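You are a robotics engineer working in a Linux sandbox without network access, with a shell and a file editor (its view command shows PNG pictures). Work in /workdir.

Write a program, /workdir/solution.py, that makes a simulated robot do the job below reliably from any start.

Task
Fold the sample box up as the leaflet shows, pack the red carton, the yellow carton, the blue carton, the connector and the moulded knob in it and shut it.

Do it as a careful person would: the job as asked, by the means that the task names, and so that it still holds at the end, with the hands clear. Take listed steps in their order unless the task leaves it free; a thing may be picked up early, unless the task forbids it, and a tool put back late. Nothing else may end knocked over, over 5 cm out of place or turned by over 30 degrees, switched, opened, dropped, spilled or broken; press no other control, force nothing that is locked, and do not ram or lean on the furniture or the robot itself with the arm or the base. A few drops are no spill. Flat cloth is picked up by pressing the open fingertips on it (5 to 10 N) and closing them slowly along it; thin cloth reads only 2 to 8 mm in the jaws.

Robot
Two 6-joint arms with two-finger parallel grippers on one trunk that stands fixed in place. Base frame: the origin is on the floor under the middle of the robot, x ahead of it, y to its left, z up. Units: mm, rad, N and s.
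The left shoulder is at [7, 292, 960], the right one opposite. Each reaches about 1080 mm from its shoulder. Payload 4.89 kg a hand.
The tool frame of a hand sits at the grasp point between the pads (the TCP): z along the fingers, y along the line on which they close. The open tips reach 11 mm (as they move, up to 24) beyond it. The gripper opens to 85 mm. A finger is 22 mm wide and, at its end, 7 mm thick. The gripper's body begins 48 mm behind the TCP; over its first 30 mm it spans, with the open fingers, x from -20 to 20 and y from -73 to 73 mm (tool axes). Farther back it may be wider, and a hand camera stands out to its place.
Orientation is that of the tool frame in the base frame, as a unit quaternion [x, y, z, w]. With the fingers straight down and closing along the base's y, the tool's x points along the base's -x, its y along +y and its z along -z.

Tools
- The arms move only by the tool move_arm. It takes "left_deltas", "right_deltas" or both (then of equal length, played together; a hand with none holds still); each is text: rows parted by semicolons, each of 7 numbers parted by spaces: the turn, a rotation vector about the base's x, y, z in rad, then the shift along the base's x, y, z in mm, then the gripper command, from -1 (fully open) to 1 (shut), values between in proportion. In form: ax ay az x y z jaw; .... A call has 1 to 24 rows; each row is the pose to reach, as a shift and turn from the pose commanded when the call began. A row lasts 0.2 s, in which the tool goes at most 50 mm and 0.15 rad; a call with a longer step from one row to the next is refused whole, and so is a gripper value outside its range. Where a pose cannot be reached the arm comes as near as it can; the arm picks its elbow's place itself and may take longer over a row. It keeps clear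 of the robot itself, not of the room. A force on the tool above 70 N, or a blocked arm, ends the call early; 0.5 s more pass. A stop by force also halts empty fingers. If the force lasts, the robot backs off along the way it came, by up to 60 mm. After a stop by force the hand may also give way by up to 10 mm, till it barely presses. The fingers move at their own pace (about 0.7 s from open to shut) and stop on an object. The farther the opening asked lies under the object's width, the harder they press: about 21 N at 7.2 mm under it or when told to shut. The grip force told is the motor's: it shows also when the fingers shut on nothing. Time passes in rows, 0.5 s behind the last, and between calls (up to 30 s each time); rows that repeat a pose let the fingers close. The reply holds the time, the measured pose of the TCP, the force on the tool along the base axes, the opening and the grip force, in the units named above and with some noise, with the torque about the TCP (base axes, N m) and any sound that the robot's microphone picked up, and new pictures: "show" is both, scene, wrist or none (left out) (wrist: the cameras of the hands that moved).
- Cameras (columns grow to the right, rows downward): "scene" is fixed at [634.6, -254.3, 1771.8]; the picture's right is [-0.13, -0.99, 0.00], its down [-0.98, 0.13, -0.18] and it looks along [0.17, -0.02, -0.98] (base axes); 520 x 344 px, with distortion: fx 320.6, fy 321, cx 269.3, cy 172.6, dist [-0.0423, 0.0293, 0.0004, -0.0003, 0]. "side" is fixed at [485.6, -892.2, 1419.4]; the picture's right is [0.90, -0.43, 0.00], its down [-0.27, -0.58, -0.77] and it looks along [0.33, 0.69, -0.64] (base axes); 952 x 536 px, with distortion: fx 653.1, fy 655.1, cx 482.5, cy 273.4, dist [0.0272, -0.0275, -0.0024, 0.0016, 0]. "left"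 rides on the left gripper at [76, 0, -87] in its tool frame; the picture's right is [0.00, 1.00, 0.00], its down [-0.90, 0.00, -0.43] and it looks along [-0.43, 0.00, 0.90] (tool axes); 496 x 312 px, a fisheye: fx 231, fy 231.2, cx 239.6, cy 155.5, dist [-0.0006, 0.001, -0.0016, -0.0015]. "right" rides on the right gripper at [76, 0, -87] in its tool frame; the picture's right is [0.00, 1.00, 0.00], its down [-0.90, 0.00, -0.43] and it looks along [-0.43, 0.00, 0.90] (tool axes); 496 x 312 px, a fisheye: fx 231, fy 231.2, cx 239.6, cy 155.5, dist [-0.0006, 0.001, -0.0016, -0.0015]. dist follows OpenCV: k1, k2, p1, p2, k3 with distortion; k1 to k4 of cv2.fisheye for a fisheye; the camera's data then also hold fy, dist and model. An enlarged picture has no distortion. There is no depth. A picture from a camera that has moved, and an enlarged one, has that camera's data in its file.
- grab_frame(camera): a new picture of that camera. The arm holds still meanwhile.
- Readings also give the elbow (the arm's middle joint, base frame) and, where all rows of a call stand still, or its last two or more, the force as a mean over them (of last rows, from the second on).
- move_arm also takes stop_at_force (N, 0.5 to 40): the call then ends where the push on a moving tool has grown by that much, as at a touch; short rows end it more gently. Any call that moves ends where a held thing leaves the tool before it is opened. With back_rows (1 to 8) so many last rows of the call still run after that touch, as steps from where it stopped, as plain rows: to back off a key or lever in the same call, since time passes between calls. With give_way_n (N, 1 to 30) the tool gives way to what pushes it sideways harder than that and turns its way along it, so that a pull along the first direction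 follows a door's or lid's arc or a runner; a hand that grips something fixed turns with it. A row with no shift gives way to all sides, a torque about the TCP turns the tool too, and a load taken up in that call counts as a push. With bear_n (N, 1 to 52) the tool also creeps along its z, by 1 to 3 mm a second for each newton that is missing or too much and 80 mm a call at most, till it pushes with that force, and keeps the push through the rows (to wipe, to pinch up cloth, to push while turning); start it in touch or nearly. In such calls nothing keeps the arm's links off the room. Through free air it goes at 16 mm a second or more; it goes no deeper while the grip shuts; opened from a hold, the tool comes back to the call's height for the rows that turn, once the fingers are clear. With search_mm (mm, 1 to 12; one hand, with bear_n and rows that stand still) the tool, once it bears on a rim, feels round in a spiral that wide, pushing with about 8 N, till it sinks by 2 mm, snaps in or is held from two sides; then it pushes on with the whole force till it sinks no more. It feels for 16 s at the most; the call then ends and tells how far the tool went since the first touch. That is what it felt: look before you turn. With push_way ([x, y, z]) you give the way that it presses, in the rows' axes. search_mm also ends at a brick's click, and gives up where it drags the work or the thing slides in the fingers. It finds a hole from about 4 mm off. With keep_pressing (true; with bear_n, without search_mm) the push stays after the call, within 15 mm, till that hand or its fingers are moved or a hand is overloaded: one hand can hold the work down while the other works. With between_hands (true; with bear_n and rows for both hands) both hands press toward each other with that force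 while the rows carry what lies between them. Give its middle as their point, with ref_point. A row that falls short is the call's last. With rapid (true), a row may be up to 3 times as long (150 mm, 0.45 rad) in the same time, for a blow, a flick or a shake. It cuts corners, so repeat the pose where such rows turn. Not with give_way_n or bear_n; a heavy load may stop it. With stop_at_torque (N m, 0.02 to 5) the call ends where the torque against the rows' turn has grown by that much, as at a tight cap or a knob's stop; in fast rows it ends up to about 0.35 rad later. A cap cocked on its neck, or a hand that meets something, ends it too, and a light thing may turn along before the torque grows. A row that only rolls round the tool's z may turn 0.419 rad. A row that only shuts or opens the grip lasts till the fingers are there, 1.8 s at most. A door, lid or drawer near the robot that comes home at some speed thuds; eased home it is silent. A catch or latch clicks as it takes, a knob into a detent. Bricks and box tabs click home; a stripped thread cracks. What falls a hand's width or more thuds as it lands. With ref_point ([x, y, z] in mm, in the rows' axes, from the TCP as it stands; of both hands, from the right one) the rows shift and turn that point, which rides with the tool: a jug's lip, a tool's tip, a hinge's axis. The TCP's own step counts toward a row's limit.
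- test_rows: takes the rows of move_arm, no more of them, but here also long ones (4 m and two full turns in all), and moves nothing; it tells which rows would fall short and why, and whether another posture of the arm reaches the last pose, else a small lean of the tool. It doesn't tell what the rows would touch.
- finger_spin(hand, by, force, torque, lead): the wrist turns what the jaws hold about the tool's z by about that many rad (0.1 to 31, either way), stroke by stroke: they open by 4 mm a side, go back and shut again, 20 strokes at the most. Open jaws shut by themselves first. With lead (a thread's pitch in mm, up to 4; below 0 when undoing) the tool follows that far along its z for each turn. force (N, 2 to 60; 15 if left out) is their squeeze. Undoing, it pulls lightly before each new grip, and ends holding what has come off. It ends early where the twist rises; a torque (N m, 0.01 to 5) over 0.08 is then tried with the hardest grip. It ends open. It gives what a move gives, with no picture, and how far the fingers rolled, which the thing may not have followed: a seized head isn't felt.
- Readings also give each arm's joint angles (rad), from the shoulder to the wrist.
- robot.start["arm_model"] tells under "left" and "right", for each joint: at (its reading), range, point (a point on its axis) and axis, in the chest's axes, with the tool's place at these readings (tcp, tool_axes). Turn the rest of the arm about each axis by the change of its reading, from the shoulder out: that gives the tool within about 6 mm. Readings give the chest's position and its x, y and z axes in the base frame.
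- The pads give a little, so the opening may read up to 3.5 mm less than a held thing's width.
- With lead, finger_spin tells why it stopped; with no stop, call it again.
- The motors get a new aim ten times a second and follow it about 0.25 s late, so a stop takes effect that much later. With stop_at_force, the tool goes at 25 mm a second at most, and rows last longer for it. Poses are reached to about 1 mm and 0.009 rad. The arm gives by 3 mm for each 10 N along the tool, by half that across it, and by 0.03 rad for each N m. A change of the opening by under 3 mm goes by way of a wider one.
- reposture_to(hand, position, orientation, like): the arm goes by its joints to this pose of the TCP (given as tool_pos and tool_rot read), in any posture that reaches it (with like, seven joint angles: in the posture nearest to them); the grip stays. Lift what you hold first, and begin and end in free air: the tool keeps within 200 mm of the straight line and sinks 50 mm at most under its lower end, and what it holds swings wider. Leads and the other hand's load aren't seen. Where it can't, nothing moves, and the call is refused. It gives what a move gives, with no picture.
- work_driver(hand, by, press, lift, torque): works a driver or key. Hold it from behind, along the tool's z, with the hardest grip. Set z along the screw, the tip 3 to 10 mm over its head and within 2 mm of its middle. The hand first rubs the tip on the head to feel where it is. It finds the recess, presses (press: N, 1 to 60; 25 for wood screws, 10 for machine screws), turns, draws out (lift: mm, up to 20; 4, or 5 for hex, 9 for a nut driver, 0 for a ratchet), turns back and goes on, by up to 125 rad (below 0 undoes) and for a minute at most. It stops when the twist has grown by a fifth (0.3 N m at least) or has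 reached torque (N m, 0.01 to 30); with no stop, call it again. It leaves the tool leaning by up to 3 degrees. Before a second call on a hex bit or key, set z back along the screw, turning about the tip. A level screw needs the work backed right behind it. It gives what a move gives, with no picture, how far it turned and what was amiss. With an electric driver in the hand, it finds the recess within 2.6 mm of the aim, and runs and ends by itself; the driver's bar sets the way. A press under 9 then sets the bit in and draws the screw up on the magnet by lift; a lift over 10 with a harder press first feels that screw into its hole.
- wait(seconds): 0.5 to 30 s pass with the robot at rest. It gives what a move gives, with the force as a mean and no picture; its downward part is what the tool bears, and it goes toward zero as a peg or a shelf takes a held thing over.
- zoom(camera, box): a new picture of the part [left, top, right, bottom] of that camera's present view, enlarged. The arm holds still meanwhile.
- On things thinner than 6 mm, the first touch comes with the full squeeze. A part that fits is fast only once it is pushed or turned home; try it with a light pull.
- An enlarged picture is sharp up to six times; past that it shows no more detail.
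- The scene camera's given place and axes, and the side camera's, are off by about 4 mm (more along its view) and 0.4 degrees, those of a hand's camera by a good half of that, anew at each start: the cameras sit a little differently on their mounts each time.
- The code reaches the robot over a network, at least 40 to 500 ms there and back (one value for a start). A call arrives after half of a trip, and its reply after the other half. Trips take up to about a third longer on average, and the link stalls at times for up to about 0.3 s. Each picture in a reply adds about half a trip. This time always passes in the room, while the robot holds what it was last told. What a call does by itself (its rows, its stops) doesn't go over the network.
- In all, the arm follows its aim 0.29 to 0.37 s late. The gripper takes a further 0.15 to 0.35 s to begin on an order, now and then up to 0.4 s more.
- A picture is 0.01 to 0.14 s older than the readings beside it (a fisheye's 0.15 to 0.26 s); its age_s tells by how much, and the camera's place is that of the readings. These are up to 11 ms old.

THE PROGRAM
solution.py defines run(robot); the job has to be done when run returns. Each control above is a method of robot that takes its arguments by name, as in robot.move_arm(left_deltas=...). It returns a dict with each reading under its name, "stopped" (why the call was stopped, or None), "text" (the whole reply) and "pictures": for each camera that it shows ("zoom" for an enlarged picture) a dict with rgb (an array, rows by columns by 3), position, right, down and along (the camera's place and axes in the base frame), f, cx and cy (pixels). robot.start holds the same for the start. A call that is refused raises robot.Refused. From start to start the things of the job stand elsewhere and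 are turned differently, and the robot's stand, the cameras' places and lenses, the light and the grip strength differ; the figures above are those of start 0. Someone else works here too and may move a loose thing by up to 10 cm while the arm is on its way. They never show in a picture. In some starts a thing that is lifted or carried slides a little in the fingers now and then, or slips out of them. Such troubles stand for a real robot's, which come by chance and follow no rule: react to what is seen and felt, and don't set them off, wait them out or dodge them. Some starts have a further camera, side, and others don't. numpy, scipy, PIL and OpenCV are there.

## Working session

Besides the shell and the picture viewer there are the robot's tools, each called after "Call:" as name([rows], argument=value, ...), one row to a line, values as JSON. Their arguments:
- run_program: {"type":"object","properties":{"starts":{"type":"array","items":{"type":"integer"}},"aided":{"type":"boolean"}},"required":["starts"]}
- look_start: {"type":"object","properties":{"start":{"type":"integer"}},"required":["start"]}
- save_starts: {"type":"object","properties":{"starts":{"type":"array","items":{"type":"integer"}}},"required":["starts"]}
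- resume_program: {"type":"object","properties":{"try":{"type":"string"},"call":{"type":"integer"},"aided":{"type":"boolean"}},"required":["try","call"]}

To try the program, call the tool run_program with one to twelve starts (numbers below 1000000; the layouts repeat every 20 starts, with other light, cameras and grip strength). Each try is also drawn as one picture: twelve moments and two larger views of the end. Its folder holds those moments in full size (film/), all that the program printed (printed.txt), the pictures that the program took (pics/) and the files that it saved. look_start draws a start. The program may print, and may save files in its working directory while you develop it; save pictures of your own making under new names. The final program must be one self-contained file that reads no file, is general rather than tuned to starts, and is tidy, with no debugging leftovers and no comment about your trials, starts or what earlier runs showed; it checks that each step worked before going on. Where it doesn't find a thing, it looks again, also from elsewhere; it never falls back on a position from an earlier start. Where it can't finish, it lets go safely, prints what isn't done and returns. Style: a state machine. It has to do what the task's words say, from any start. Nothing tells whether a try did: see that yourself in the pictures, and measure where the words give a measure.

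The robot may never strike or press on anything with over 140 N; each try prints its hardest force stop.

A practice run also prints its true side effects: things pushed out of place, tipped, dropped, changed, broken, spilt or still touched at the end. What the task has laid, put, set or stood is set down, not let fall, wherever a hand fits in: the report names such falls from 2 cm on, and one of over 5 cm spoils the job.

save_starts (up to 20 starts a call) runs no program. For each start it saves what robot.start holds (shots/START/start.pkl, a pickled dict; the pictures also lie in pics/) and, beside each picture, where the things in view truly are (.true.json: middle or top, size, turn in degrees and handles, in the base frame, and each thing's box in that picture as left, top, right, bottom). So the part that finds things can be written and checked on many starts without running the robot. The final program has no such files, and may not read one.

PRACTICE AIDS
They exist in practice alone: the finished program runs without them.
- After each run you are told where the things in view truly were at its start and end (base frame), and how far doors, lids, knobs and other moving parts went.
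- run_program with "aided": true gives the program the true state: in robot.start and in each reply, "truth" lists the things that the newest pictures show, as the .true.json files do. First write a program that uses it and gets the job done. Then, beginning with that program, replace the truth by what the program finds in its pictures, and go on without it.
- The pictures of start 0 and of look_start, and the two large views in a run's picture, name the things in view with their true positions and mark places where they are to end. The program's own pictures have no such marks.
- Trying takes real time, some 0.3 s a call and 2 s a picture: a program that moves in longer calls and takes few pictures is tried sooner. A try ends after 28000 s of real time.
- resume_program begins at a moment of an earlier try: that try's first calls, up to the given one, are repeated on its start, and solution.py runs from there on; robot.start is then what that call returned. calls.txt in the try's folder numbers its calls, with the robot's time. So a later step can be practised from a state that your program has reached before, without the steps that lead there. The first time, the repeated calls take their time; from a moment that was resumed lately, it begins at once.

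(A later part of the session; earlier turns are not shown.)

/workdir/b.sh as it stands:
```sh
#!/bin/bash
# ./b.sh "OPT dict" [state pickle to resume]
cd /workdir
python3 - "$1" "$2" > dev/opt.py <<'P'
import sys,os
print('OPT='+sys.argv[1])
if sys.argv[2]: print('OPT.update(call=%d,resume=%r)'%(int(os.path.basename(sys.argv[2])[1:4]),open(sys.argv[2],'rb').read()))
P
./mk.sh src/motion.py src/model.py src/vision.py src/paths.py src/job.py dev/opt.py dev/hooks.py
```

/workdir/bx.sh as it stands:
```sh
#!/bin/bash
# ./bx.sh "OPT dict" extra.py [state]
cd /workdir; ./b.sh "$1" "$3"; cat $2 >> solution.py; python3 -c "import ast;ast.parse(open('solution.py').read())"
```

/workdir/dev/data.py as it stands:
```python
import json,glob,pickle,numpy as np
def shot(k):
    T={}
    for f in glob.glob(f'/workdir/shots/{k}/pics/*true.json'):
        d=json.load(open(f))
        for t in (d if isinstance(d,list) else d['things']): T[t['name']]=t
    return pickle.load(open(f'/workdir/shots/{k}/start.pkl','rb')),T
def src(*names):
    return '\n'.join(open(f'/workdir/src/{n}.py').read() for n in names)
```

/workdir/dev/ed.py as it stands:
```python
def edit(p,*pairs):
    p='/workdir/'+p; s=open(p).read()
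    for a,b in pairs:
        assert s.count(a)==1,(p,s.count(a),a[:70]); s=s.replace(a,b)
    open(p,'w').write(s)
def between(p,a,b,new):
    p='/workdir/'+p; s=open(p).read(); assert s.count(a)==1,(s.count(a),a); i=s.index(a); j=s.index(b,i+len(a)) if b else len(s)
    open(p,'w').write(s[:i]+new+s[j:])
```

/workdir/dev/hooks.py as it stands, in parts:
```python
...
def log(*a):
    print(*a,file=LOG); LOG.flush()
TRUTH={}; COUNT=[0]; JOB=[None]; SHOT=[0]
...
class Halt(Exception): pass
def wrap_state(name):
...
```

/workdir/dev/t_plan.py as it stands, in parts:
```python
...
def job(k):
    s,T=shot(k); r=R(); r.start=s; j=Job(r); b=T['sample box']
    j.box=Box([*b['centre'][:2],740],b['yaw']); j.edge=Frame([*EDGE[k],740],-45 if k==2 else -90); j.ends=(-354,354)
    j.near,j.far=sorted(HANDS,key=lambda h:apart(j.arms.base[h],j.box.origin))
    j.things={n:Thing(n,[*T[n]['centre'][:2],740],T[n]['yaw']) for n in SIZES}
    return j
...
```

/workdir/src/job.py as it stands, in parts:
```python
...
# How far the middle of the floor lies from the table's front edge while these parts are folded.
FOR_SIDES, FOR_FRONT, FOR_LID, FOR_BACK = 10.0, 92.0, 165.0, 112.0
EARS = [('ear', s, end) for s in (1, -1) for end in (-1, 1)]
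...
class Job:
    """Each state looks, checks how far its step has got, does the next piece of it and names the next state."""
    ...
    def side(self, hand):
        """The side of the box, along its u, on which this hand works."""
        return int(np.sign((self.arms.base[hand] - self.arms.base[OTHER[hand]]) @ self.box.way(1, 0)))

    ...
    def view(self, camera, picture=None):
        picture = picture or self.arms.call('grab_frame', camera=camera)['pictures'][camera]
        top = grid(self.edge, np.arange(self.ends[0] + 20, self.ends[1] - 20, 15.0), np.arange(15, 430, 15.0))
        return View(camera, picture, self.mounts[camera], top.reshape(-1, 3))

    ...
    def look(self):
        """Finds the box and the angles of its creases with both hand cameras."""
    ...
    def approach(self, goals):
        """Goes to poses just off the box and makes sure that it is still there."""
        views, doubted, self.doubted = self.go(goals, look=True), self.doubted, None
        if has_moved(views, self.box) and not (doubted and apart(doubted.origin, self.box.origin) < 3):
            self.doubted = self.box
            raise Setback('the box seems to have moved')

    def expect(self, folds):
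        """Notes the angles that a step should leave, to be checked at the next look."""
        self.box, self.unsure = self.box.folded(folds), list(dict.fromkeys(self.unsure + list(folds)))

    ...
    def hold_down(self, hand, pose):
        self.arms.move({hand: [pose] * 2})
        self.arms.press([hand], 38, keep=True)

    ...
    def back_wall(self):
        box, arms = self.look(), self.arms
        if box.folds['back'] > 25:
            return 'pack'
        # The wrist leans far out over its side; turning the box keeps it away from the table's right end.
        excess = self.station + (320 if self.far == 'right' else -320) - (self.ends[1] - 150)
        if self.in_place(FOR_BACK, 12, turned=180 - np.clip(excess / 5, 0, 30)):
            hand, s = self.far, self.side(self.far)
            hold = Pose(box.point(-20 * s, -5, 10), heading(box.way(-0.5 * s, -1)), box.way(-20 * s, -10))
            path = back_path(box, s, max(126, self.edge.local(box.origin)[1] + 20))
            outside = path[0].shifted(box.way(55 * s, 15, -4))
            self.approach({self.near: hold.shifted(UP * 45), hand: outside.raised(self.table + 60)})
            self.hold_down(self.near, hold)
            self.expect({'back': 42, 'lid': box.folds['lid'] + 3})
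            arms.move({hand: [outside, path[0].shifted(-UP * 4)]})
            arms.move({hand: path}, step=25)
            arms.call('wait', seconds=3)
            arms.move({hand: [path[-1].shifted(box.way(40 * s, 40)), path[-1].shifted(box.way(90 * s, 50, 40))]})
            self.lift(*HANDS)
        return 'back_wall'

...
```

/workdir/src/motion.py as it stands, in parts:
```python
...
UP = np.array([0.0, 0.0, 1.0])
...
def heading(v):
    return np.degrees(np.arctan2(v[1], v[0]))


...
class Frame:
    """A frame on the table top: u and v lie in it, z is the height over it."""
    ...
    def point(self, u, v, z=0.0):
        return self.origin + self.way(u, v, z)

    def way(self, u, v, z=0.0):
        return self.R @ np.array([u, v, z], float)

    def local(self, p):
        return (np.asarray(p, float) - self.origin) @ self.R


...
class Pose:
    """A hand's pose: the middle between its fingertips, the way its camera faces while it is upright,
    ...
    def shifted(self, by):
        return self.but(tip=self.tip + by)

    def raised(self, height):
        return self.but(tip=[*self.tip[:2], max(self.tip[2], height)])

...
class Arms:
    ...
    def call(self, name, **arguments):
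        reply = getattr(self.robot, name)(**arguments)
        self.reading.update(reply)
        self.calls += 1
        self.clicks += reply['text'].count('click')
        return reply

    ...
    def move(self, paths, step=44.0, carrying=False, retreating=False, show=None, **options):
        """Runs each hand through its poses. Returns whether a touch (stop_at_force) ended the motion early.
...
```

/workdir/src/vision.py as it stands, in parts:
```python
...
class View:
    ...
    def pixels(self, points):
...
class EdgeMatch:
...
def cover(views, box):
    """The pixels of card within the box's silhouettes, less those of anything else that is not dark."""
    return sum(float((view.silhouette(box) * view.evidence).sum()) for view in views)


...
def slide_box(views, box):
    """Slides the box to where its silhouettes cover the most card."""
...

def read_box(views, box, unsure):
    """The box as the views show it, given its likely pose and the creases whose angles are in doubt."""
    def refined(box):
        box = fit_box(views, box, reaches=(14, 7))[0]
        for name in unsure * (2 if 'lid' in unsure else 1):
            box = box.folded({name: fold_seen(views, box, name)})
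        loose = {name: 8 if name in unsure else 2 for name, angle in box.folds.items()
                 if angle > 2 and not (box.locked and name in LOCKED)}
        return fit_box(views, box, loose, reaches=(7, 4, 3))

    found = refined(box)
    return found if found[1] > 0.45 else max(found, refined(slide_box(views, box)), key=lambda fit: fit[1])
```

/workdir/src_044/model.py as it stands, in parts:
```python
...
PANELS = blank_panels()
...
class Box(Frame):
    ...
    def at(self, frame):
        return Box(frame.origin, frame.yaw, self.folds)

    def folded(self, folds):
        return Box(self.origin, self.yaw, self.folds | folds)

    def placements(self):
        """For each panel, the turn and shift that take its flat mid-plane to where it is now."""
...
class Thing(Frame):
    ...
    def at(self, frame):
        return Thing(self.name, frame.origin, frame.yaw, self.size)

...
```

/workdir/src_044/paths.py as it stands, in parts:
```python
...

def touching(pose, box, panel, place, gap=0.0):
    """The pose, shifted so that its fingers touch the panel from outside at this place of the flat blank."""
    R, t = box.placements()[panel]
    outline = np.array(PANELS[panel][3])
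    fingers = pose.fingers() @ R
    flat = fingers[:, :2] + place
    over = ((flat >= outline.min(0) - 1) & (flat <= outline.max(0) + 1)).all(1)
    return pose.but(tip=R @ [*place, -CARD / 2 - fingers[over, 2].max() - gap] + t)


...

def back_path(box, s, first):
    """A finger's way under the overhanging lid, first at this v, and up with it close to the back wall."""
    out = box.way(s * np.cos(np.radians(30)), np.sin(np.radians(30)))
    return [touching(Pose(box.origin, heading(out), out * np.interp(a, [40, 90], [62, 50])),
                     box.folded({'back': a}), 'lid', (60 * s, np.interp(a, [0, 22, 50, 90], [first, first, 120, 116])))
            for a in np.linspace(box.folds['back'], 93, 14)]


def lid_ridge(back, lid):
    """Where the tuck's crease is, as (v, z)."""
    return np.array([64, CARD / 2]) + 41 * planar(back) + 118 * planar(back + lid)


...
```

```bash
cd /workdir && cat dev/show.py | head -60; grep -h "back_wall" -A12 runs/044_start200/log.txt | head -40; grep "look" runs/044_start222/log.txt | cut -c1-200
```

```text
import sys,pickle,glob; sys.path.insert(0,'/workdir/dev')
from data import *
exec(src('motion','model','vision','paths','job'))
def unplain(x):
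    if isinstance(x,tuple) and len(x)==3 and isinstance(x[0],str) and x[0]=='@':
        o=object.__new__(globals()[x[1]]); o.__dict__.update({k:unplain(v) for k,v in x[2].items()}); return o
    if isinstance(x,dict): return {k:unplain(v) for k,v in x.items()}
    return x
h=open('/workdir/dev/hooks.py').read()
exec(h[h.index('SHORT='):h.index('_call=Arms')]); exec(h[h.index('def box_error'):h.index('_read_box=')])
np.set_printoptions(precision=1,suppress=True,linewidth=220)
TRUTH={}
def load(f):
    d=pickle.load(open(f,'rb')); j=object.__new__(Job); j.__dict__.update(unplain(d['job']))
    if d['job'].get('locked'): j.box=j.box.folded(LOCKED)
    TRUTH.clear(); TRUTH.update(d['truth'])
    return d,j,[j.view(c,p) for c,p in d['pictures']]
def draw(v,box=None,things=(),scale=2,match=True):
    im=cv2.resize(v.picture['rgb'],None,fx=scale,fy=scale,interpolation=cv2.INTER_CUBIC).copy()
    P=lambda q:tuple(np.round((np.array(q)+0.5)*scale-0.5).astype(int))
    if box is not None:
        for q in v.pixels(placed_rim(box,slice(None),RIM_PLACES)): cv2.circle(im,P(q),1,(0,80,255),-1)
        if match:
            m=EdgeMatch(v,box,3); e=m.errors(box)
            for q,x in zip(m.seen,e): cv2.circle(im,P(q),1,(0,255,0) if abs(x)<3 else (255,0,0),-1)
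    for t in things:
        for q in v.pixels(t.corners()): cv2.circle(im,P(q),1,(255,0,255),-1)
    return im
def sheet(ims,name,cols=2):
    H=max(i.shape[0] for i in ims); W=max(i.shape[1] for i in ims); rows=-(-len(ims)//cols)
    out=np.zeros((H*rows,W*cols,3),np.uint8)
    for k,i in enumerate(ims): out[k//cols*H:k//cols*H+i.shape[0],k%cols*W:k%cols*W+i.shape[1]]=i
    cv2.imwrite('/workdir/pics/'+name,out[...,::-1])
if __name__=='__main__':
    ims=[]
    for a in sys.argv[2:]:
        d,j,vs=load(glob.glob('/workdir/runs/%s/v%03d_*.pkl'%(sys.argv[1],int(a)))[0])
        B=j.box
        if d['kind']=='look': B,q=read_box(vs,j.box,j.unsure); print(a,q,box_error(B))
        ims+=[draw(v,B,list(j.things.values()),1.7) for v in vs]
    sheet(ims,'show.png')
## ---- call 116 t334 back_wall
117 move t 338.0 l p[ 397.9  135.9 1032.6] F[-0.3  0.   0.1] w0.0 q6 22 r p[ 815.9 -199.   801.1] F[ 0.2  0.1 -0.5] w26.8 q6 -84  | 
## 117 guard v39 gain -3085 ok true shift 
118 move t 340.6 r p[ 816.  -200.1  765. ] F[ 0.2 -0.3  1.5] w9.7 q6 -84  | 
119 move t 342.1 r p[ 763.9 -200.3  765.4] F[-0.1 -0.3  0.2] w9.7 q6 -83  | 
120 move t 344.5 r p[ 763.4 -201.2  764.9] F[-0.6 -0.3  0.8] w25.7 q6 -83  | 
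121 move t 345.6 r p[ 763.3 -199.6  850.9] F[-0.3 -0.3  0.1] w25.7 q6 -83  | 
## ---- call 121 t346 back_wall
122 move t 349.2 l p[571.7 -91.4 900.6] F[-0.1  0.5 -0.6] w0.0 q6 -36 r p[ 572.  -308.4  899.5] F[0.2 0.2 0.3] w0.2 q6 -73  | 
## 122 look v40 q0.69 at [ 703.6 -199.7  739.8] 89.6 | seen Ls89 Rs89 LF89 RF89 LB80 RB80 fw89 wt89 iw89 tk40 Lw92 Rw86 cpu0.2
123 move t 353.6 l p[556.4 -86.4 798.8] F[0.1 1.4 0.1] w0.0 q6 -20 r p[ 709.6 -221.6  794.5] F[-0.3  0.3  0. ] w0.2 q6 -157  | 
## 123 guard v41 gain -752 ok true shift 
124 move t 355.2 r p[ 708.1 -219.9  750. ] F[ 0.7 -0.2  0.1] w0.2 q6 -157  | 
125 move t 357.2 r p[ 708.2 -219.9  745.6] F[-11.9  -2.8  37.6] w0.2 q6 -157  | 
126 move t 359.9 l p[ 573.8 -136.7  696.6] F[-1.9 -0.2  0.3] w0.0 q6 -17  | 
127 move t 363.5 l p[ 629.  -137.4  795.1] F[-2.4 -1.2 -0.3] w0.0 q6 -24  | 
128 wait t 367.0 l p[ 629.2 -137.3  795.3] F[-1.2  0.6  0.2] w0.0 q6 -24 r p[ 709.3 -219.6  745.6] F[-6.   1.1 36. ] w0.2 q6 -157  | 
129 move t 369.5 l p[580.1 -48.  834.6] F[-0.3  0.1  0.5] w0.0 q6 -29  | 
130 move t 372.2 l p[580.4 -46.8 932.4] F[0.1 0.4 0. ] w0.0 q6 -29 r p[ 706.6 -220.5  908.7] F[-0.5 -0.3  0.5] w0.2 q6 -157  | 
## ---- call 130 t372 back_wall
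131 move t 376.2 l p[605.7 -92.  929.1] F[0.1 0.2 0.2] w0.0 q6 -37 r p[ 607.  -306.8  931.2] F[ 0.4 -0.3  0.3] w0.2 q6 -72  | 
## 131 look v42 q0.72 at [ 704.2 -199.6  739.8] 89.3 | seen Ls89 Rs89 LF89 RF89 LB80 RB80 fw89 wt89 iw89 bw41 tk41 Lw92 Rw86 cpu0.4
## ---- call 131 t376 pack
132 move t 380.3 l p[ 396.4  135.3 1032.1] F[ 0.2  0.2 -0.3] w0.0 q6 22  | 
133 move t 383.9 r p[ 811.  -470.   943.7] F[0.6 0.6 0.4] w60.0 q6 -10  | 
## 133 search v43 right q0.67 red carton [ 841.1 -471.2  739.8] size (42, 30, 17) 
## 133 fit v44 q0.67 red carton [ 841.3 -471.2  739.8] size (42, 30, 17) 
134 move t 387.9 r p[ 842.  -469.1  804.5] F[-0.7  0.   0.1] w49.6 q6 57  | 
## 134 fit v45 q0.67 red carton [ 841.1 -472.2  739.8] size (42, 30, 17) 
135 move t 389.5 r p[ 840.3 -473.7  763.5] F[ 0.1  0.3 -0.2] w49.6 q6 56  | 
136 move t 391.1 r p[ 840.9 -473.   744.6] F[-0.1  0.1 -0.5] w49.6 q6 56  | 
137 move t 392.8 r p[ 840.9 -473.1  743.7] F[0.4 0.4 0.4] w29.6 q6 56  | 
## 19 look v18 q0.68 at [557.7 288.  739.7] -49.4 | seen  cpu0.2
## 27 look v20 q0.71 at [559.2 288.2 739.7] -48.9 | seen Ls79 cpu0.3
## 35 look v22 q0.70 at [559.6 288.3 739.7] -49.3 | seen Ls79 Rs79 cpu0.2
## 46 look v24 q0.73 at [561.  288.7 739.7] -49.2 | seen Ls77 Rs79 RF80 RB80 cpu0.3
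## 57 look v26 q0.60 at [561.4 288.4 739.7] -49.1 | seen Ls76 Rs79 LF75 RF80 LB80 RB80 cpu0.3
## 63 look v28 q0.64 at [620.4 345.7 739.7] -44.9 | seen Ls77 Rs79 LF76 RF80 LB80 RB80 cpu0.2
## 84 look v30 q0.67 at [620.7 347.4 739.7] -45.4 | seen Ls89 Rs89 LF89 RF89 LB80 RB80 fw89 wt89 iw89 cpu0.2
## 92 look v32 q0.73 at [671.8 397.2 739.7] 135.0 | seen Ls89 Rs89 LF89 RF89 LB80 RB80 fw89 wt89 iw89 cpu0.2
## 100 look v34 q0.67 at [671.7 397.6 739.7] 134.9 | seen Ls89 Rs89 LF89 RF89 LB80 RB80 fw89 wt89 iw89 Lw91 cpu0.3
## 108 look v36 q0.77 at [672.7 397.5 739.7] 134.8 | seen Ls89 Rs89 LF89 RF89 LB80 RB80 fw89 wt89 iw89 Lw91 Rw87 cpu0.3
## 116 look v38 q0.77 at [673.4 397.8 739.7] 134.7 | seen Ls89 Rs89 LF89 RF89 LB80 RB80 fw89 wt89 iw89 tk54 Lw91 Rw87 cpu0.3
## 122 look v40 q0.73 at [636.3 360.5 739.7] 134.8 | seen Ls89 Rs89 LF89 RF89 LB80 RB80 fw89 wt89 iw89 tk53 Lw91 Rw87 cpu0.2
## 131 look v42 q0.80 at [637.2 360.4 739.7] 134.7 | seen Ls89 Rs89 LF89 RF89 LB80 RB80 fw89 wt89 iw89 tk53 Lw91 Rw87 cpu0.5
```

```bash
cd /workdir && cat > dev/x1.py <<'E'

def _bw(self):
    box, arms = self.look(), self.arms
    hand, s = self.far, self.side(self.far)
    hold = Pose(box.point(-20 * s, -5, 10), heading(box.way(-0.5 * s, -1)), box.way(-20 * s, -10))
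    path = back_path(box, s, max(126, self.edge.local(box.origin)[1] + 20))
    outside = path[0].shifted(box.way(55 * s, 15, -4))
    self.approach({self.near: hold.shifted(UP * 45), hand: outside.raised(self.table + 60)})
    self.hold_down(self.near, hold)
    arms.move({hand: [outside, path[0].shifted(-UP * 4)]})
    for k in range(0,14,2):
        arms.move({hand: path[k:k+2]}, step=25, show='both')
        log({k:v['now'] for k,v in TRUTH.items() if 'now' in v and v['call']>=COUNT[0]})
    px=self.view('scene').pixels(box.origin)
    arms.call('zoom',camera='scene',box=[int(px[0]-50),int(px[1]-40),int(px[0]+50),int(px[1]+60)])
    raise Halt()
Job.back_wall=_bw; wrap_state('back_wall')
E
./bx.sh "dict(setbacks=0)" dev/x1.py runs/045_start222/s122_back_wall.pkl; head -5 runs/045_start222/calls.txt; grep -n "" runs/045_start222/calls.txt | sed -n 118,126p | cut -c1-150
```

```text
1 2.7 s move_arm
2 2.8 s grab_frame
3 6.3 s move_arm
4 8.2 s move_arm
5 10.1 s move_arm
118:118 340.5 s move_arm
119:119 343.5 s move_arm
120:120 345.6 s move_arm
121:121 347.9 s move_arm
122:122 349.0 s move_arm
123:123 353.8 s move_arm
124:124 358.8 s move_arm
125:125 360.1 s move_arm
126:126 362.0 s move_arm
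```

Call:
resume_program(try="045_start222", call=122, aided=true)

```text
start 222: the program ran to its end; ended at 373 s after 14 calls; force stops 0; side effects: sb box is still touched; sb box lid is still touched; picture: runs/046_start222/film.png
truly, at the start (base frame, mm): sample box middle [653.0, 363.0, 741.0], turned -25.0 degrees; red carton middle [876.0, 150.0, 748.0], turned -112.0 degrees; sample box inside top [654.0, 365.0, 743.0], turned -25.0 degrees; yellow carton middle [916.0, 305.0, 748.0], turned -161.0 degrees; blue carton middle [835.0, 339.0, 748.0], turned 31.0 degrees; connector middle [505.0, 520.0, 748.0], turned -82.0 degrees; moulded knob middle [565.0, 613.0, 748.0], turned 91.0 degrees; sample box left back ear middle [592.0, 485.0, 741.0], turned to 0.0 degrees (shut 90.0, open 0.0); sample box left side middle [556.0, 409.0, 741.0], turned to 0.0 degrees (shut 90.0, open 0.0); sample box left lid wing middle [636.0, 556.0, 741.0], turned to 0.0 degrees (shut 90.0, open 0.0); sample box inner wall middle [598.0, 243.0, 741.0], turned to -0.0 degrees (shut 90.0, open 0.0); sample box left front ear middle [520.0, 330.0, 741.0], turned to -0.0 degrees (shut 90.0, open 0.0); sample box wall top middle [608.0, 265.0, 741.0], turned to -0.0 degrees (shut 90.0, open 0.0); sample box back wall middle [689.0, 440.0, 741.0], turned to -0.0 degrees (shut 90.0, open 0.0); sample box right front ear middle [714.0, 240.0, 741.0], turned to -0.0 degrees (shut 90.0, open 0.0); sample box lid middle [723.0, 512.0, 741.0], turned to -0.0 degrees (shut 90.0, open 0.0)
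truly, at the end (base frame, mm): sample box middle [639.0, 363.0, 741.0], turned 113.0 degrees; red carton middle [876.0, 150.0, 748.0], turned -112.0 degrees; sample box inside top [637.0, 362.0, 743.0], turned 113.0 degrees; yellow carton middle [916.0, 305.0, 748.0], turned -161.0 degrees; blue carton middle [835.0, 339.0, 748.0], turned 31.0 degrees; connector middle [505.0, 520.0, 748.0], turned -82.0 degrees; moulded knob middle [565.0, 613.0, 748.0], turned 91.0 degrees; sample box left lid wing middle [631.0, 271.0, 840.0], turned to 88.9 degrees (shut 90.0, open 0.0); sample box left back ear middle [607.0, 281.0, 762.0], turned to 88.9 degrees (shut 90.0, open 0.0); sample box inner wall middle [691.0, 385.0, 763.0], turned to 97.6 degrees (shut 90.0, open 0.0); sample box right side middle [605.0, 443.0, 762.0], turned to 88.3 degrees (shut 90.0, open 0.0); sample box right front ear middle [671.0, 443.0, 763.0], turned to 89.8 degrees (shut 90.0, open 0.0); sample box wall top middle [695.0, 387.0, 783.0], turned to 81.2 degrees (shut 90.0, open 0.0); sample box front wall middle [698.0, 388.0, 762.0], turned to 89.3 degrees (shut 90.0, open 0.0); sample box right back ear middle [557.0, 398.0, 762.0], turned to 88.9 degrees (shut 90.0, open 0.0); sample box back wall middle [577.0, 337.0, 762.0], turned to 83.6 degrees (shut 90.0, open 0.0)
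truly, parts that move: sample box left back ear turns from 90 (shut) to 0 (open) degrees: 0 at the start, 0 to 88.9 on the way, 88.9 at the end; sample box left side turns from 90 (shut) to 0 (open) degrees: 0 at the start, 0 to 89 on the way, 89 at the end; sample box left lid wing turns from 90 (shut) to 0 (open) degrees: 0 at the start, 0 to 89 on the way, 88.9 at the end; sample box inner wall turns from 90 (shut) to 0 (open) degrees: -0 at the start, -0 to 97.6 on the way, 97.6 at the end; sample box left front ear turns from 90 (shut) to 0 (open) degrees: -0 at the start, -0 to -0 on the way, -0 at the end; sample box wall top turns from 90 (shut) to 0 (open) degrees: -0 at the start, -0 to 85.3 on the way, 81.2 at the end; sample box back wall turns from 90 (shut) to 0 (open) degrees: -0 at the start, -0.1 to 83.6 on the way, 83.6 at the end; sample box right front ear turns from 90 (shut) to 0 (open) degrees: -0 at the start, -0 to 89.9 on the way, 89.8 at the end
```

```bash
cd /workdir && cut -c1-420 runs/046_start222/log.txt; ls runs/046_start222/pics | tail -8
```

```text
## ---- call 122 t349 back_wall
123 move t 353.8 l p[451.7 384.3 906.5] F[ 0.4 -0.2  0.2] w0.0 q6 -40 r p[603.  223.7 899.3] F[-0.1  0.8 -0.2] w0.1 q6 -74  | Ls89 Rs89 LB81 RB77 fw89 wt83 iw96 tk57 Lw89 Rw89
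## 123 look v1 q0.77 err [-0.3 -0.4] 0.1 z739.7 | seen Ls89 Rs89 LF89 RF89 LB80 RB80 fw89 wt89 iw89 tk52 Lw91 Rw87 | true Ls89 Rs89 LB81 RB77 fw89 wt83 iw96 tk57 Lw89 Rw89 cpu0.2
124 move t 358.8 l p[635.4 382.7 790.5] F[ 0.  -0.4  0. ] w0.0 q6 -153 r p[539.8 198.8 800.2] F[ 0.9 -1.1  0.5] w0.1 q6 -34  | Ls89 Rs89 RF90 LB81 RB77 fw89 wt83 iw96 tk57 Lw89 Rw89
## 124 guard v2 gain -2006 ok true shift [0.3 0.4]
125 move t 360.1 l p[634.2 383.8 750.8] F[-0.6  0.2  0.6] w0.0 q6 -153  | Ls89 Rs89 RF90 LB81 RB77 fw89 wt83 iw96 tk57 Lw89 Rw89
126 move t 362.0 l p[634.3 383.8 745.6] F[-9.6 -3.4 36.7] w0.0 q6 -153  | Ls89 Rs89 RF90 LB81 RB77 fw89 wt83 iw96 tk57 Lw89 Rw89
127 move t 364.6 r p[537.5 256.1 695.5] F[ 0.1  0.1 -0.5] w0.1 q6 -29  | Ls89 Rs89 RF90 LB81 RB77 fw89 wt83 iw96 tk57 Lw89 Rw89
128 move t 365.7 r p[533.3 255.5 715.9] F[ 1.1 -1.4 -0.6] w0.1 q6 -29  | Ls89 Rs89 RF90 LB81 RB77 fw89 wt83 iw96 bw5 lid3 tk57 Lw89 Rw89
{'sample box wall top': 83.2, 'sample box inner wall': 95.7, 'sample box front wall': 89.3, 'sample box right side': 88.9, 'sample box left back ear': 80.9, 'sample box right back ear': 76.7, 'sample box lid': 3.0, 'sample box left lid wing': 88.9, 'sample box right front ear': 89.5}
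129 move t 366.9 r p[532.6 255.1 741.2] F[ 0.7 -1.7 -2.3] w0.1 q6 -29  | Ls89 Rs89 RF90 LB81 RB77 fw89 wt83 iw96 bw15 lid7 tk57 Lw89 Rw89
{'sample box wall top': 83.2, 'sample box inner wall': 95.7, 'sample box front wall': 89.3, 'sample box right side': 88.9, 'sample box left back ear': 80.9, 'sample box right back ear': 76.7, 'sample box lid': 6.9, 'sample box left lid wing': 88.9, 'sample box right front ear': 89.5}
130 move t 368.1 r p[540.6 258.  758.3] F[-2.7 -3.  -3. ] w0.1 q6 -29  | Ls89 Rs88 RF90 LB81 RB78 fw89 wt83 iw96 bw23 lid14 tk57 Lw89 Rw89
{'sample box wall top': 83.2, 'sample box inner wall': 95.7, 'sample box front wall': 89.3, 'sample box right side': 88.1, 'sample box left back ear': 80.9, 'sample box right back ear': 77.7, 'sample box lid': 14.5, 'sample box left lid wing': 88.9, 'sample box right front ear': 89.6}
131 move t 369.3 r p[552.5 262.3 769.9] F[-3.  -1.6 -1.5] w0.1 q6 -30  | Ls89 Rs88 RF90 LB83 RB82 fw89 wt81 iw98 bw35 lid20 tk57 Lw89 Rw89
{'sample box wall top': 81.3, 'sample box inner wall': 97.6, 'sample box front wall': 89.3, 'sample box right side': 88.2, 'sample box left back ear': 82.7, 'sample box right back ear': 82.3, 'sample box lid': 20.2, 'sample box left lid wing': 88.9, 'sample box right front ear': 89.9}
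132 move t 370.4 r p[563.2 267.2 781.5] F[-2.7 -0.4 -1.6] w0.1 q6 -32  | Ls89 Rs88 RF90 LB86 RB85 fw89 wt81 iw98 bw52 lid18 tk57 Lw89 Rw89
{'sample box wall top': 81.2, 'sample box inner wall': 97.6, 'sample box front wall': 89.3, 'sample box right side': 88.2, 'sample box left back ear': 85.5, 'sample box right back ear': 85.3, 'sample box lid': 18.2, 'sample box left lid wing': 88.9, 'sample box right front ear': 89.9}
133 move t 371.6 r p[575.7 273.3 789.7] F[-2.1  0.1 -0.8] w0.1 q6 -34  | Ls89 Rs88 RF90 LB87 RB87 fw89 wt81 iw98 bw67 lid18 tk57 Lw89 Rw89
{'sample box wall top': 81.2, 'sample box inner wall': 97.6, 'sample box front wall': 89.3, 'sample box right side': 88.3, 'sample box left back ear': 87.2, 'sample box right back ear': 87.1, 'sample box lid': 17.9, 'sample box left lid wing': 88.9, 'sample box right front ear': 89.9}
134 move t 372.8 r p[592.4 280.3 794.6] F[-2.2  0.6 -0.5] w0.1 q6 -36  | Ls89 Rs88 RF90 LB89 RB89 fw89 wt81 iw98 lid18 tk57 Lw89 Rw89
{'sample box wall top': 81.2, 'sample box inner wall': 97.6, 'sample box front wall': 89.3, 'sample box right side': 88.3, 'sample box left back ear': 88.9, 'sample box right back ear': 88.9, 'sample box back wall': 83.6, 'sample box left lid wing': 88.9, 'sample box right front ear': 89.8}
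## SETBACK Halt() [1636, 1673]
Traceback (most recent call last):
  File "solution.py", line 1636, in g
    return f(s)
  File "solution.py", line 1673, in _bw
    raise Halt()
<run_path>.Halt

## end call 136 t373
171_right.json
171_right.png
171_scene.json
171_scene.png
172_scene.json
172_scene.png
173_zoom.json
173_zoom.png
```

```bash
cd /workdir && cat > /tmp/e1.py <<'E'
exec(open('/workdir/dev/ed.py').read())
edit('src/paths.py',
('''def touching(pose, box, panel, place, gap=0.0):
    """The pose, shifted so that its fingers touch the panel from outside at this place of the flat blank."""
    R, t = box.placements()[panel]
    outline = np.array(PANELS[panel][3])
''','''def touching(pose, box, panel, place, gap=0.0, along_with=None):
    """The pose, shifted so that its fingers touch the panel from outside at this place of the flat blank;
    along_with is a further panel that lies in the same plane."""
    R, t = box.placements()[panel]
    outline = np.array(PANELS[panel][3] + PANELS[along_with or panel][3])
'''))
between('src/paths.py','def back_path','def lid_ridge','''def back_path(box, s, first):
    """A finger's way under the overhanging back wall, first at this v, and up with it."""
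    out = box.way(s * np.cos(np.radians(30)), np.sin(np.radians(30)))
    return [touching(Pose(box.origin, heading(out), out * np.interp(a, [40, 90], [62, 50])), box.folded({'back': a}),
                     'back', (62 * s, np.interp(a, [15, 45], [first, 95])), along_with='lid')
            for a in np.linspace(box.folds['back'], 91, 14)]


''')
edit('src/job.py',
('10.0, 92.0, 165.0, 112.0','10.0, 92.0, 165.0, 82.0'),
("if box.folds['back'] > 25:","if box.folds['back'] > 31:"),
("path = back_path(box, s, max(126, self.edge.local(box.origin)[1] + 20))","path = back_path(box, s, max(92, self.edge.local(box.point(62 * s, 95))[1] + 95 + 20))"),
("self.expect({'back': 42, 'lid': box.folds['lid'] + 3})","self.expect({'back': 44, 'lid': box.folds['lid']})"))
E
python3 /tmp/e1.py; cat dev/ed.py; grep "##" runs/045_start222/log.txt | tail -42 | cut -c1-220; cat dev/t_plan.py | head -30
```

```text
def edit(p,*pairs):
    p='/workdir/'+p; s=open(p).read()
    for a,b in pairs:
        assert s.count(a)==1,(p,s.count(a),a[:70]); s=s.replace(a,b)
    open(p,'w').write(s)
def between(p,a,b,new):
    p='/workdir/'+p; s=open(p).read(); assert s.count(a)==1,(s.count(a),a); i=s.index(a); j=s.index(b,i+len(a)) if b else len(s)
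    open(p,'w').write(s[:i]+new+s[j:])
## 216 search v46 left q0.66 blue carton [600.1 397.3 742.7] size (42, 30, 17) 
## 216 fit v47 q0.66 blue carton [600.  397.1 742.7] size (42, 30, 17) 
## 216 search v48 left q0.52 connector [678.5 353.3 742.7] size (46, 18, 17) 
## 216 fit v49 q0.53 connector [678.5 353.3 742.7] size (46, 18, 17) 
## 217 search v50 left q0.90 moulded knob [565.3 613.4 739.7] size (32, 32, 16) 
## 217 fit v51 q0.90 moulded knob [565.3 613.4 739.7] size (32, 32, 16) 
## 218 fit v52 q0.62 moulded knob [564.8 613.4 739.7] size (32, 32, 16) 
## ---- call 226 t640 pack
## 227 look v53 q0.74 at [644.  364.3 739.7] 121.1 | seen Ls89 Rs89 LF89 RF89 LB80 RB80 fw89 wt89 iw89 bw24 lid36 tk55 Lw92 Rw88 cpu0.2
## 229 search v54 left q0.79 red carton [651.7 311.3 742.7] size (42, 30, 17) 
## 229 fit v55 q0.79 red carton [651.7 311.3 742.7] size (42, 30, 17) 
## 229 search v56 left q0.75 yellow carton [626.9 353.3 742.7] size (42, 30, 17) 
## 229 fit v57 q0.75 yellow carton [626.9 353.3 742.7] size (42, 30, 17) 
## 229 search v58 left q0.65 blue carton [600.2 397.1 742.7] size (42, 30, 17) 
## 229 fit v59 q0.66 blue carton [600.4 397.1 742.7] size (42, 30, 17) 
## 229 search v60 left q0.54 connector [679.  353.3 742.7] size (46, 18, 17) 
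## 229 fit v61 q0.54 connector [679.  353.3 742.7] size (46, 18, 17) 
## 229 search v62 left q0.43 moulded knob [645.  410.9 742.7] size (32, 32, 16) 
## 229 fit v63 q0.43 moulded knob [644.9 410.9 742.7] size (32, 32, 16) 
## ---- call 229 t652 shut
## 230 look v64 q0.78 at [644.  364.4 739.7] 121.1 | seen Ls89 Rs89 LF89 RF89 LB80 RB80 fw89 wt89 iw89 bw23 lid37 tk55 Lw92 Rw88 cpu0.2
## 231 guard v65 gain -1607 ok true shift 
## ---- call 235 t670 shut
## 236 look v66 q0.73 at [637.8 332.2 739.7] 101.2 | seen Ls89 Rs89 LF89 RF89 LB80 RB80 fw89 wt89 iw89 bw24 lid35 tk55 Lw92 Rw88 cpu0.2
## 237 guard v67 gain -1386 ok true shift 
## ---- call 254 t719 shut
## 255 look v68 q0.49 at [635.3 344.  739.7] 99.4 | seen Ls89 Rs89 LF89 RF89 LB80 RB80 fw89 wt89 iw89 bw73 lid37 tk93 Lw92 Rw88 cpu0.6
## 256 guard v69 gain 96 MOVED true shift 
## SETBACK Setback('the box seems to have moved') [1636, 1464, 965]
## ---- call 258 t730 shut
## 259 look v70 q0.52 at [636.1 344.6 739.7] 99.2 | seen Ls89 Rs89 LF89 RF89 LB82 RB80 fw89 wt89 iw89 bw73 lid36 tk93 Lw92 Rw88 cpu0.2
## 260 guard v71 gain -116 ok true shift 
## SETBACK Setback('the front wall is not in the jaws') [1636, 1467]
## ---- call 264 t744 shut
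## 265 look v72 q0.47 at [646.3 340.8 739.7] 102.7 | seen Ls89 Rs89 LF89 RF89 LB82 RB81 fw89 wt89 iw89 bw72 lid36 tk93 Lw92 Rw88 cpu0.2
## 266 guard v73 gain 49 MOVED true shift 
## SETBACK Setback('the box seems to have moved') [1636, 1464, 965]
## ---- call 268 t753 shut
## 269 look v74 q0.50 at [646.1 339.7 739.7] 102.8 | seen Ls89 Rs89 LF89 RF89 LB82 RB82 fw89 wt89 iw89 bw74 lid33 tk93 Lw92 Rw88 cpu0.2
## 270 guard v75 gain -252 ok true shift 
## SETBACK Setback('the front wall is not in the jaws') [1636, 1467]
## end call 271 t762
import sys,time; sys.path.insert(0,'/workdir/dev')
from show import *
EDGE={0:(590,-251),1:(593,-204),3:(591,-206),4:(585,-300),5:(589,-192),6:(585,-199),7:(598,-194),8:(591,-194),9:(638,-251),10:(637,-241),11:(589,-199),12:(594,-237),13:(593,-196),14:(589,-198),15:(590,-196),16:(600,-204),17:(591,-211),18:(598,-193),19:(594,-244),2:(559,274)}
class R: pass
def job(k):
    s,T=shot(k); r=R(); r.start=s; j=Job(r); b=T['sample box']
    j.box=Box([*b['centre'][:2],740],b['yaw']); j.edge=Frame([*EDGE[k],740],-45 if k==2 else -90); j.ends=(-354,354)
    j.near,j.far=sorted(HANDS,key=lambda h:apart(j.arms.base[h],j.box.origin))
    j.things={n:Thing(n,[*T[n]['centre'][:2],740],T[n]['yaw']) for n in SIZES}
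    return j
if __name__=='__main__':
  for k in range(20):
    j=job(k); c,frames,swept,blocking=min(map(j.plan_drag,np.arange(-204,204,10.)),key=lambda p:p[0])
    leans=[]
    for hand in HANDS:
        s=j.side(hand); p=j.arms.within_reach(hand,lambda lean:[Pose(f.point(106*s,84,11),heading(f.way(s,0)),lean) for f in frames],j.arms.homeward(hand,j.box.origin),40)
        leans.append('%.0f/%.0f roll %.0f..%.0f'%(np.linalg.norm(p[0].lean),j.arms.stretch(hand,[p[0].shifted(UP*45)]),j.arms.roll(hand,p[0]),j.arms.roll(hand,p[-1])))
    print(k,'cost %.0f'%c,frames[-1].origin[:2],'along %.0f'%j.edge.local(frames[-1].origin)[0],blocking,leans)
```

```bash
cd /workdir && cat > /tmp/e2.py <<'E'
exec(open('/workdir/dev/ed.py').read())
edit('src/vision.py',
('''def read_box(views, box, unsure):''','''def lid_seen(views, box):
    """The box with its back wall, lid and tuck as they cover the most card."""
    trials = [box.folded({'back': back, 'lid': lid, 'tuck': 52}) for back in range(0, 91, 15) for lid in range(0, 91, 15)]
    return max([box] + trials, key=lambda trial: cover(views, trial))


def read_box(views, box, unsure):'''),
('''    found = refined(box)
    return found if''','''    found = refined(box)
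    if 'lid' in unsure:
        found = max(found, refined(lid_seen(views, box)), key=lambda fit: cover(views, fit[0]))
    return found if'''))
E
python3 /tmp/e2.py; python3 dev/show.py 045_start222 68 70; cat dev/t_look.py
```

```text
68 0.5476190476190477 at [636.  344.1 739.7] 99.6 | seen Ls89 Rs89 LF89 RF89 LB81 RB80 fw89 wt89 iw89 bw101 lid69 tk9 Lw92 Rw88
70 0.5190311418685121 at [636.1 344.6 739.7] 99.2 | seen Ls89 Rs89 LF89 RF89 LB82 RB80 fw89 wt89 iw89 bw73 lid36 tk93 Lw92 Rw88
import sys; sys.path.insert(0,'/workdir/dev')
from show import *
for r in sorted(glob.glob('/workdir/runs/%s*'%sys.argv[1])):
    out=[]
    for f in sorted(glob.glob(r+'/v*_look.pkl')):
        d,j,vs=load(f); B,q=read_box(vs,j.box,j.unsure); T=true_box()
        e=T.local(B.origin)[:2]
        out.append('%s:%.0f%s'%(f[-11:-9],q*100,'!%.1f,%.1f'%tuple(e) if np.abs(e).max()>1.7 else ''))
    print(r[-8:],' '.join(out))
```

View /workdir/pics/show.png

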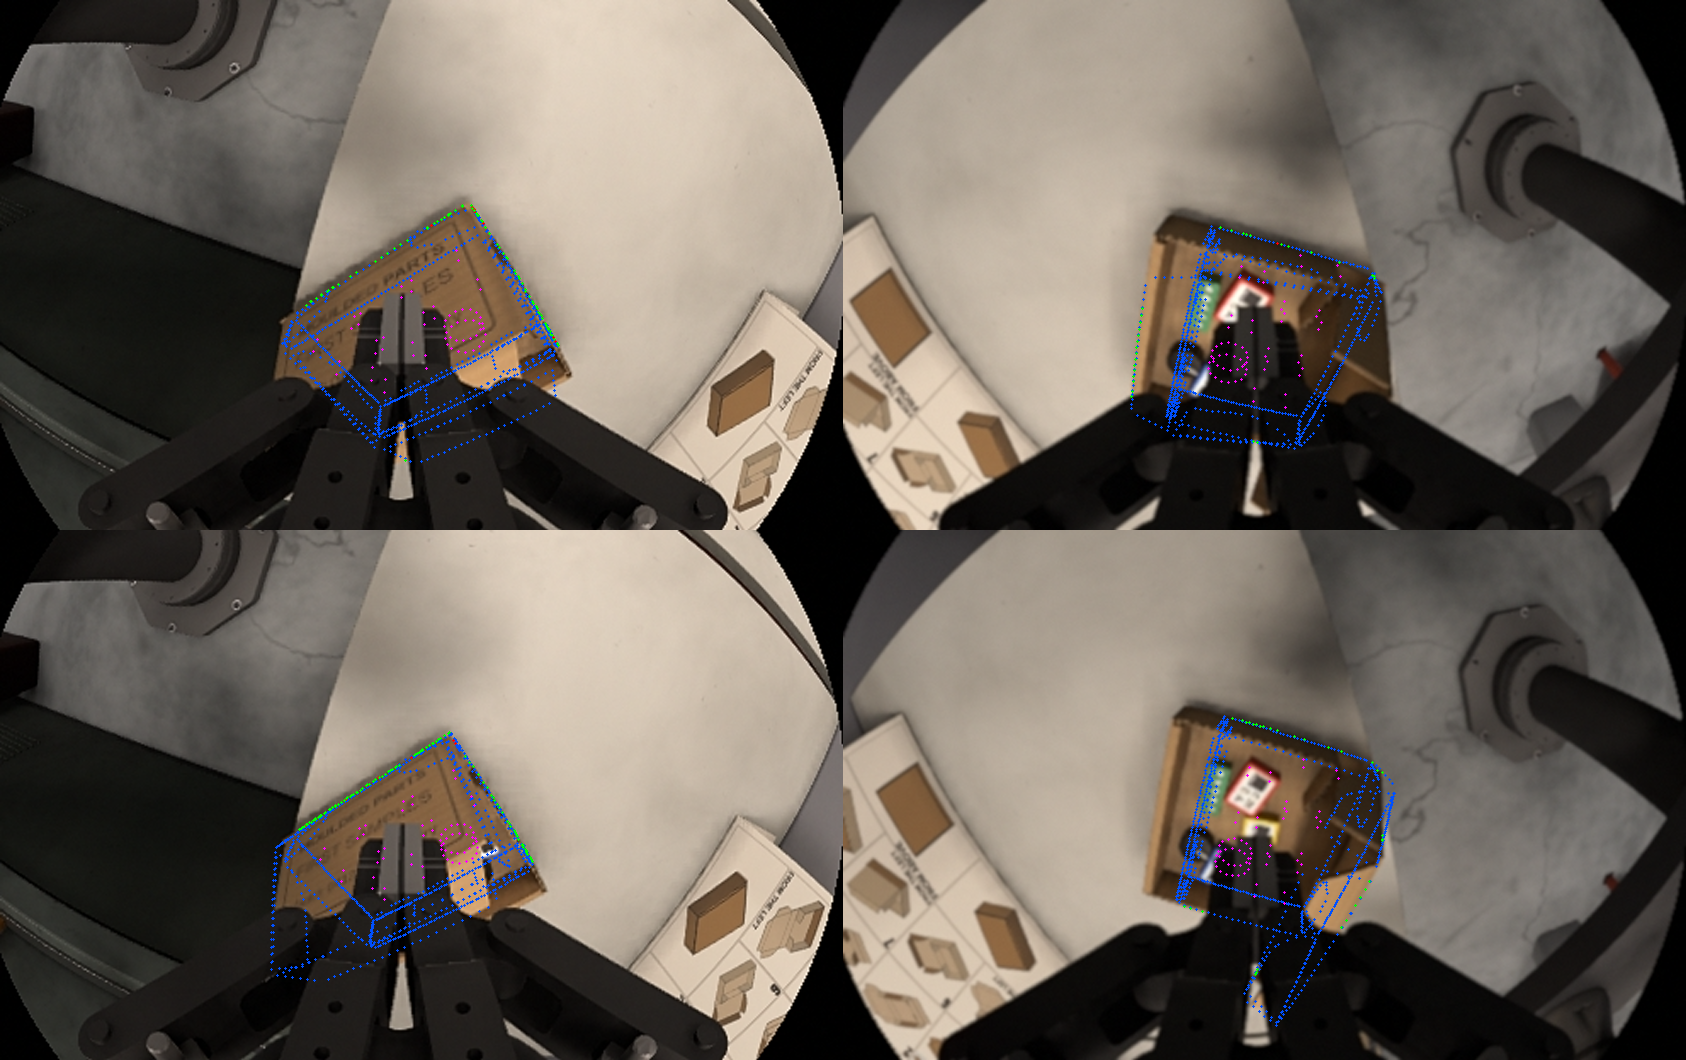

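```bash
cd /workdir && cat > /tmp/e3.py <<'E'
exec(open('/workdir/dev/ed.py').read())
between('src/vision.py','def lid_seen','def read_box','''def lid_seen(views, box):
    """The box as it covers the most card, if its lid may stand anywhere and it may have been pushed along."""
    trials = [box.at(Frame(box.point(0, shift), box.yaw)).folded({'back': back, 'lid': lid, 'tuck': 55})
              for shift in range(-48, 13, 12) for back in range(15, 91, 15) for lid in range(0, 91, 15)]
    return slide_box(views, max(trials, key=lambda trial: cover(views, trial)))


''')
E
python3 /tmp/e3.py; time python3 dev/show.py 045_start222 68 70 72 74
```

```text
68 0.8112449799196787 at [668.4 349.5 739.7] 99.3 | seen Ls89 Rs89 LF89 RF89 LB80 RB80 fw89 wt89 iw89 bw23 lid78 tk44 Lw92 Rw88
70 0.5190311418685121 at [636.1 344.6 739.7] 99.2 | seen Ls89 Rs89 LF89 RF89 LB82 RB80 fw89 wt89 iw89 bw73 lid36 tk93 Lw92 Rw88
72 0.4657039711191336 at [646.3 340.8 739.7] 102.7 | seen Ls89 Rs89 LF89 RF89 LB82 RB81 fw89 wt89 iw89 bw72 lid36 tk93 Lw92 Rw88
74 0.5 at [646.1 339.7 739.7] 102.8 | seen Ls89 Rs89 LF89 RF89 LB82 RB82 fw89 wt89 iw89 bw74 lid33 tk93 Lw92 Rw88
real	0m3.978s
user	0m4.047s
sys	0m0.102s
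```

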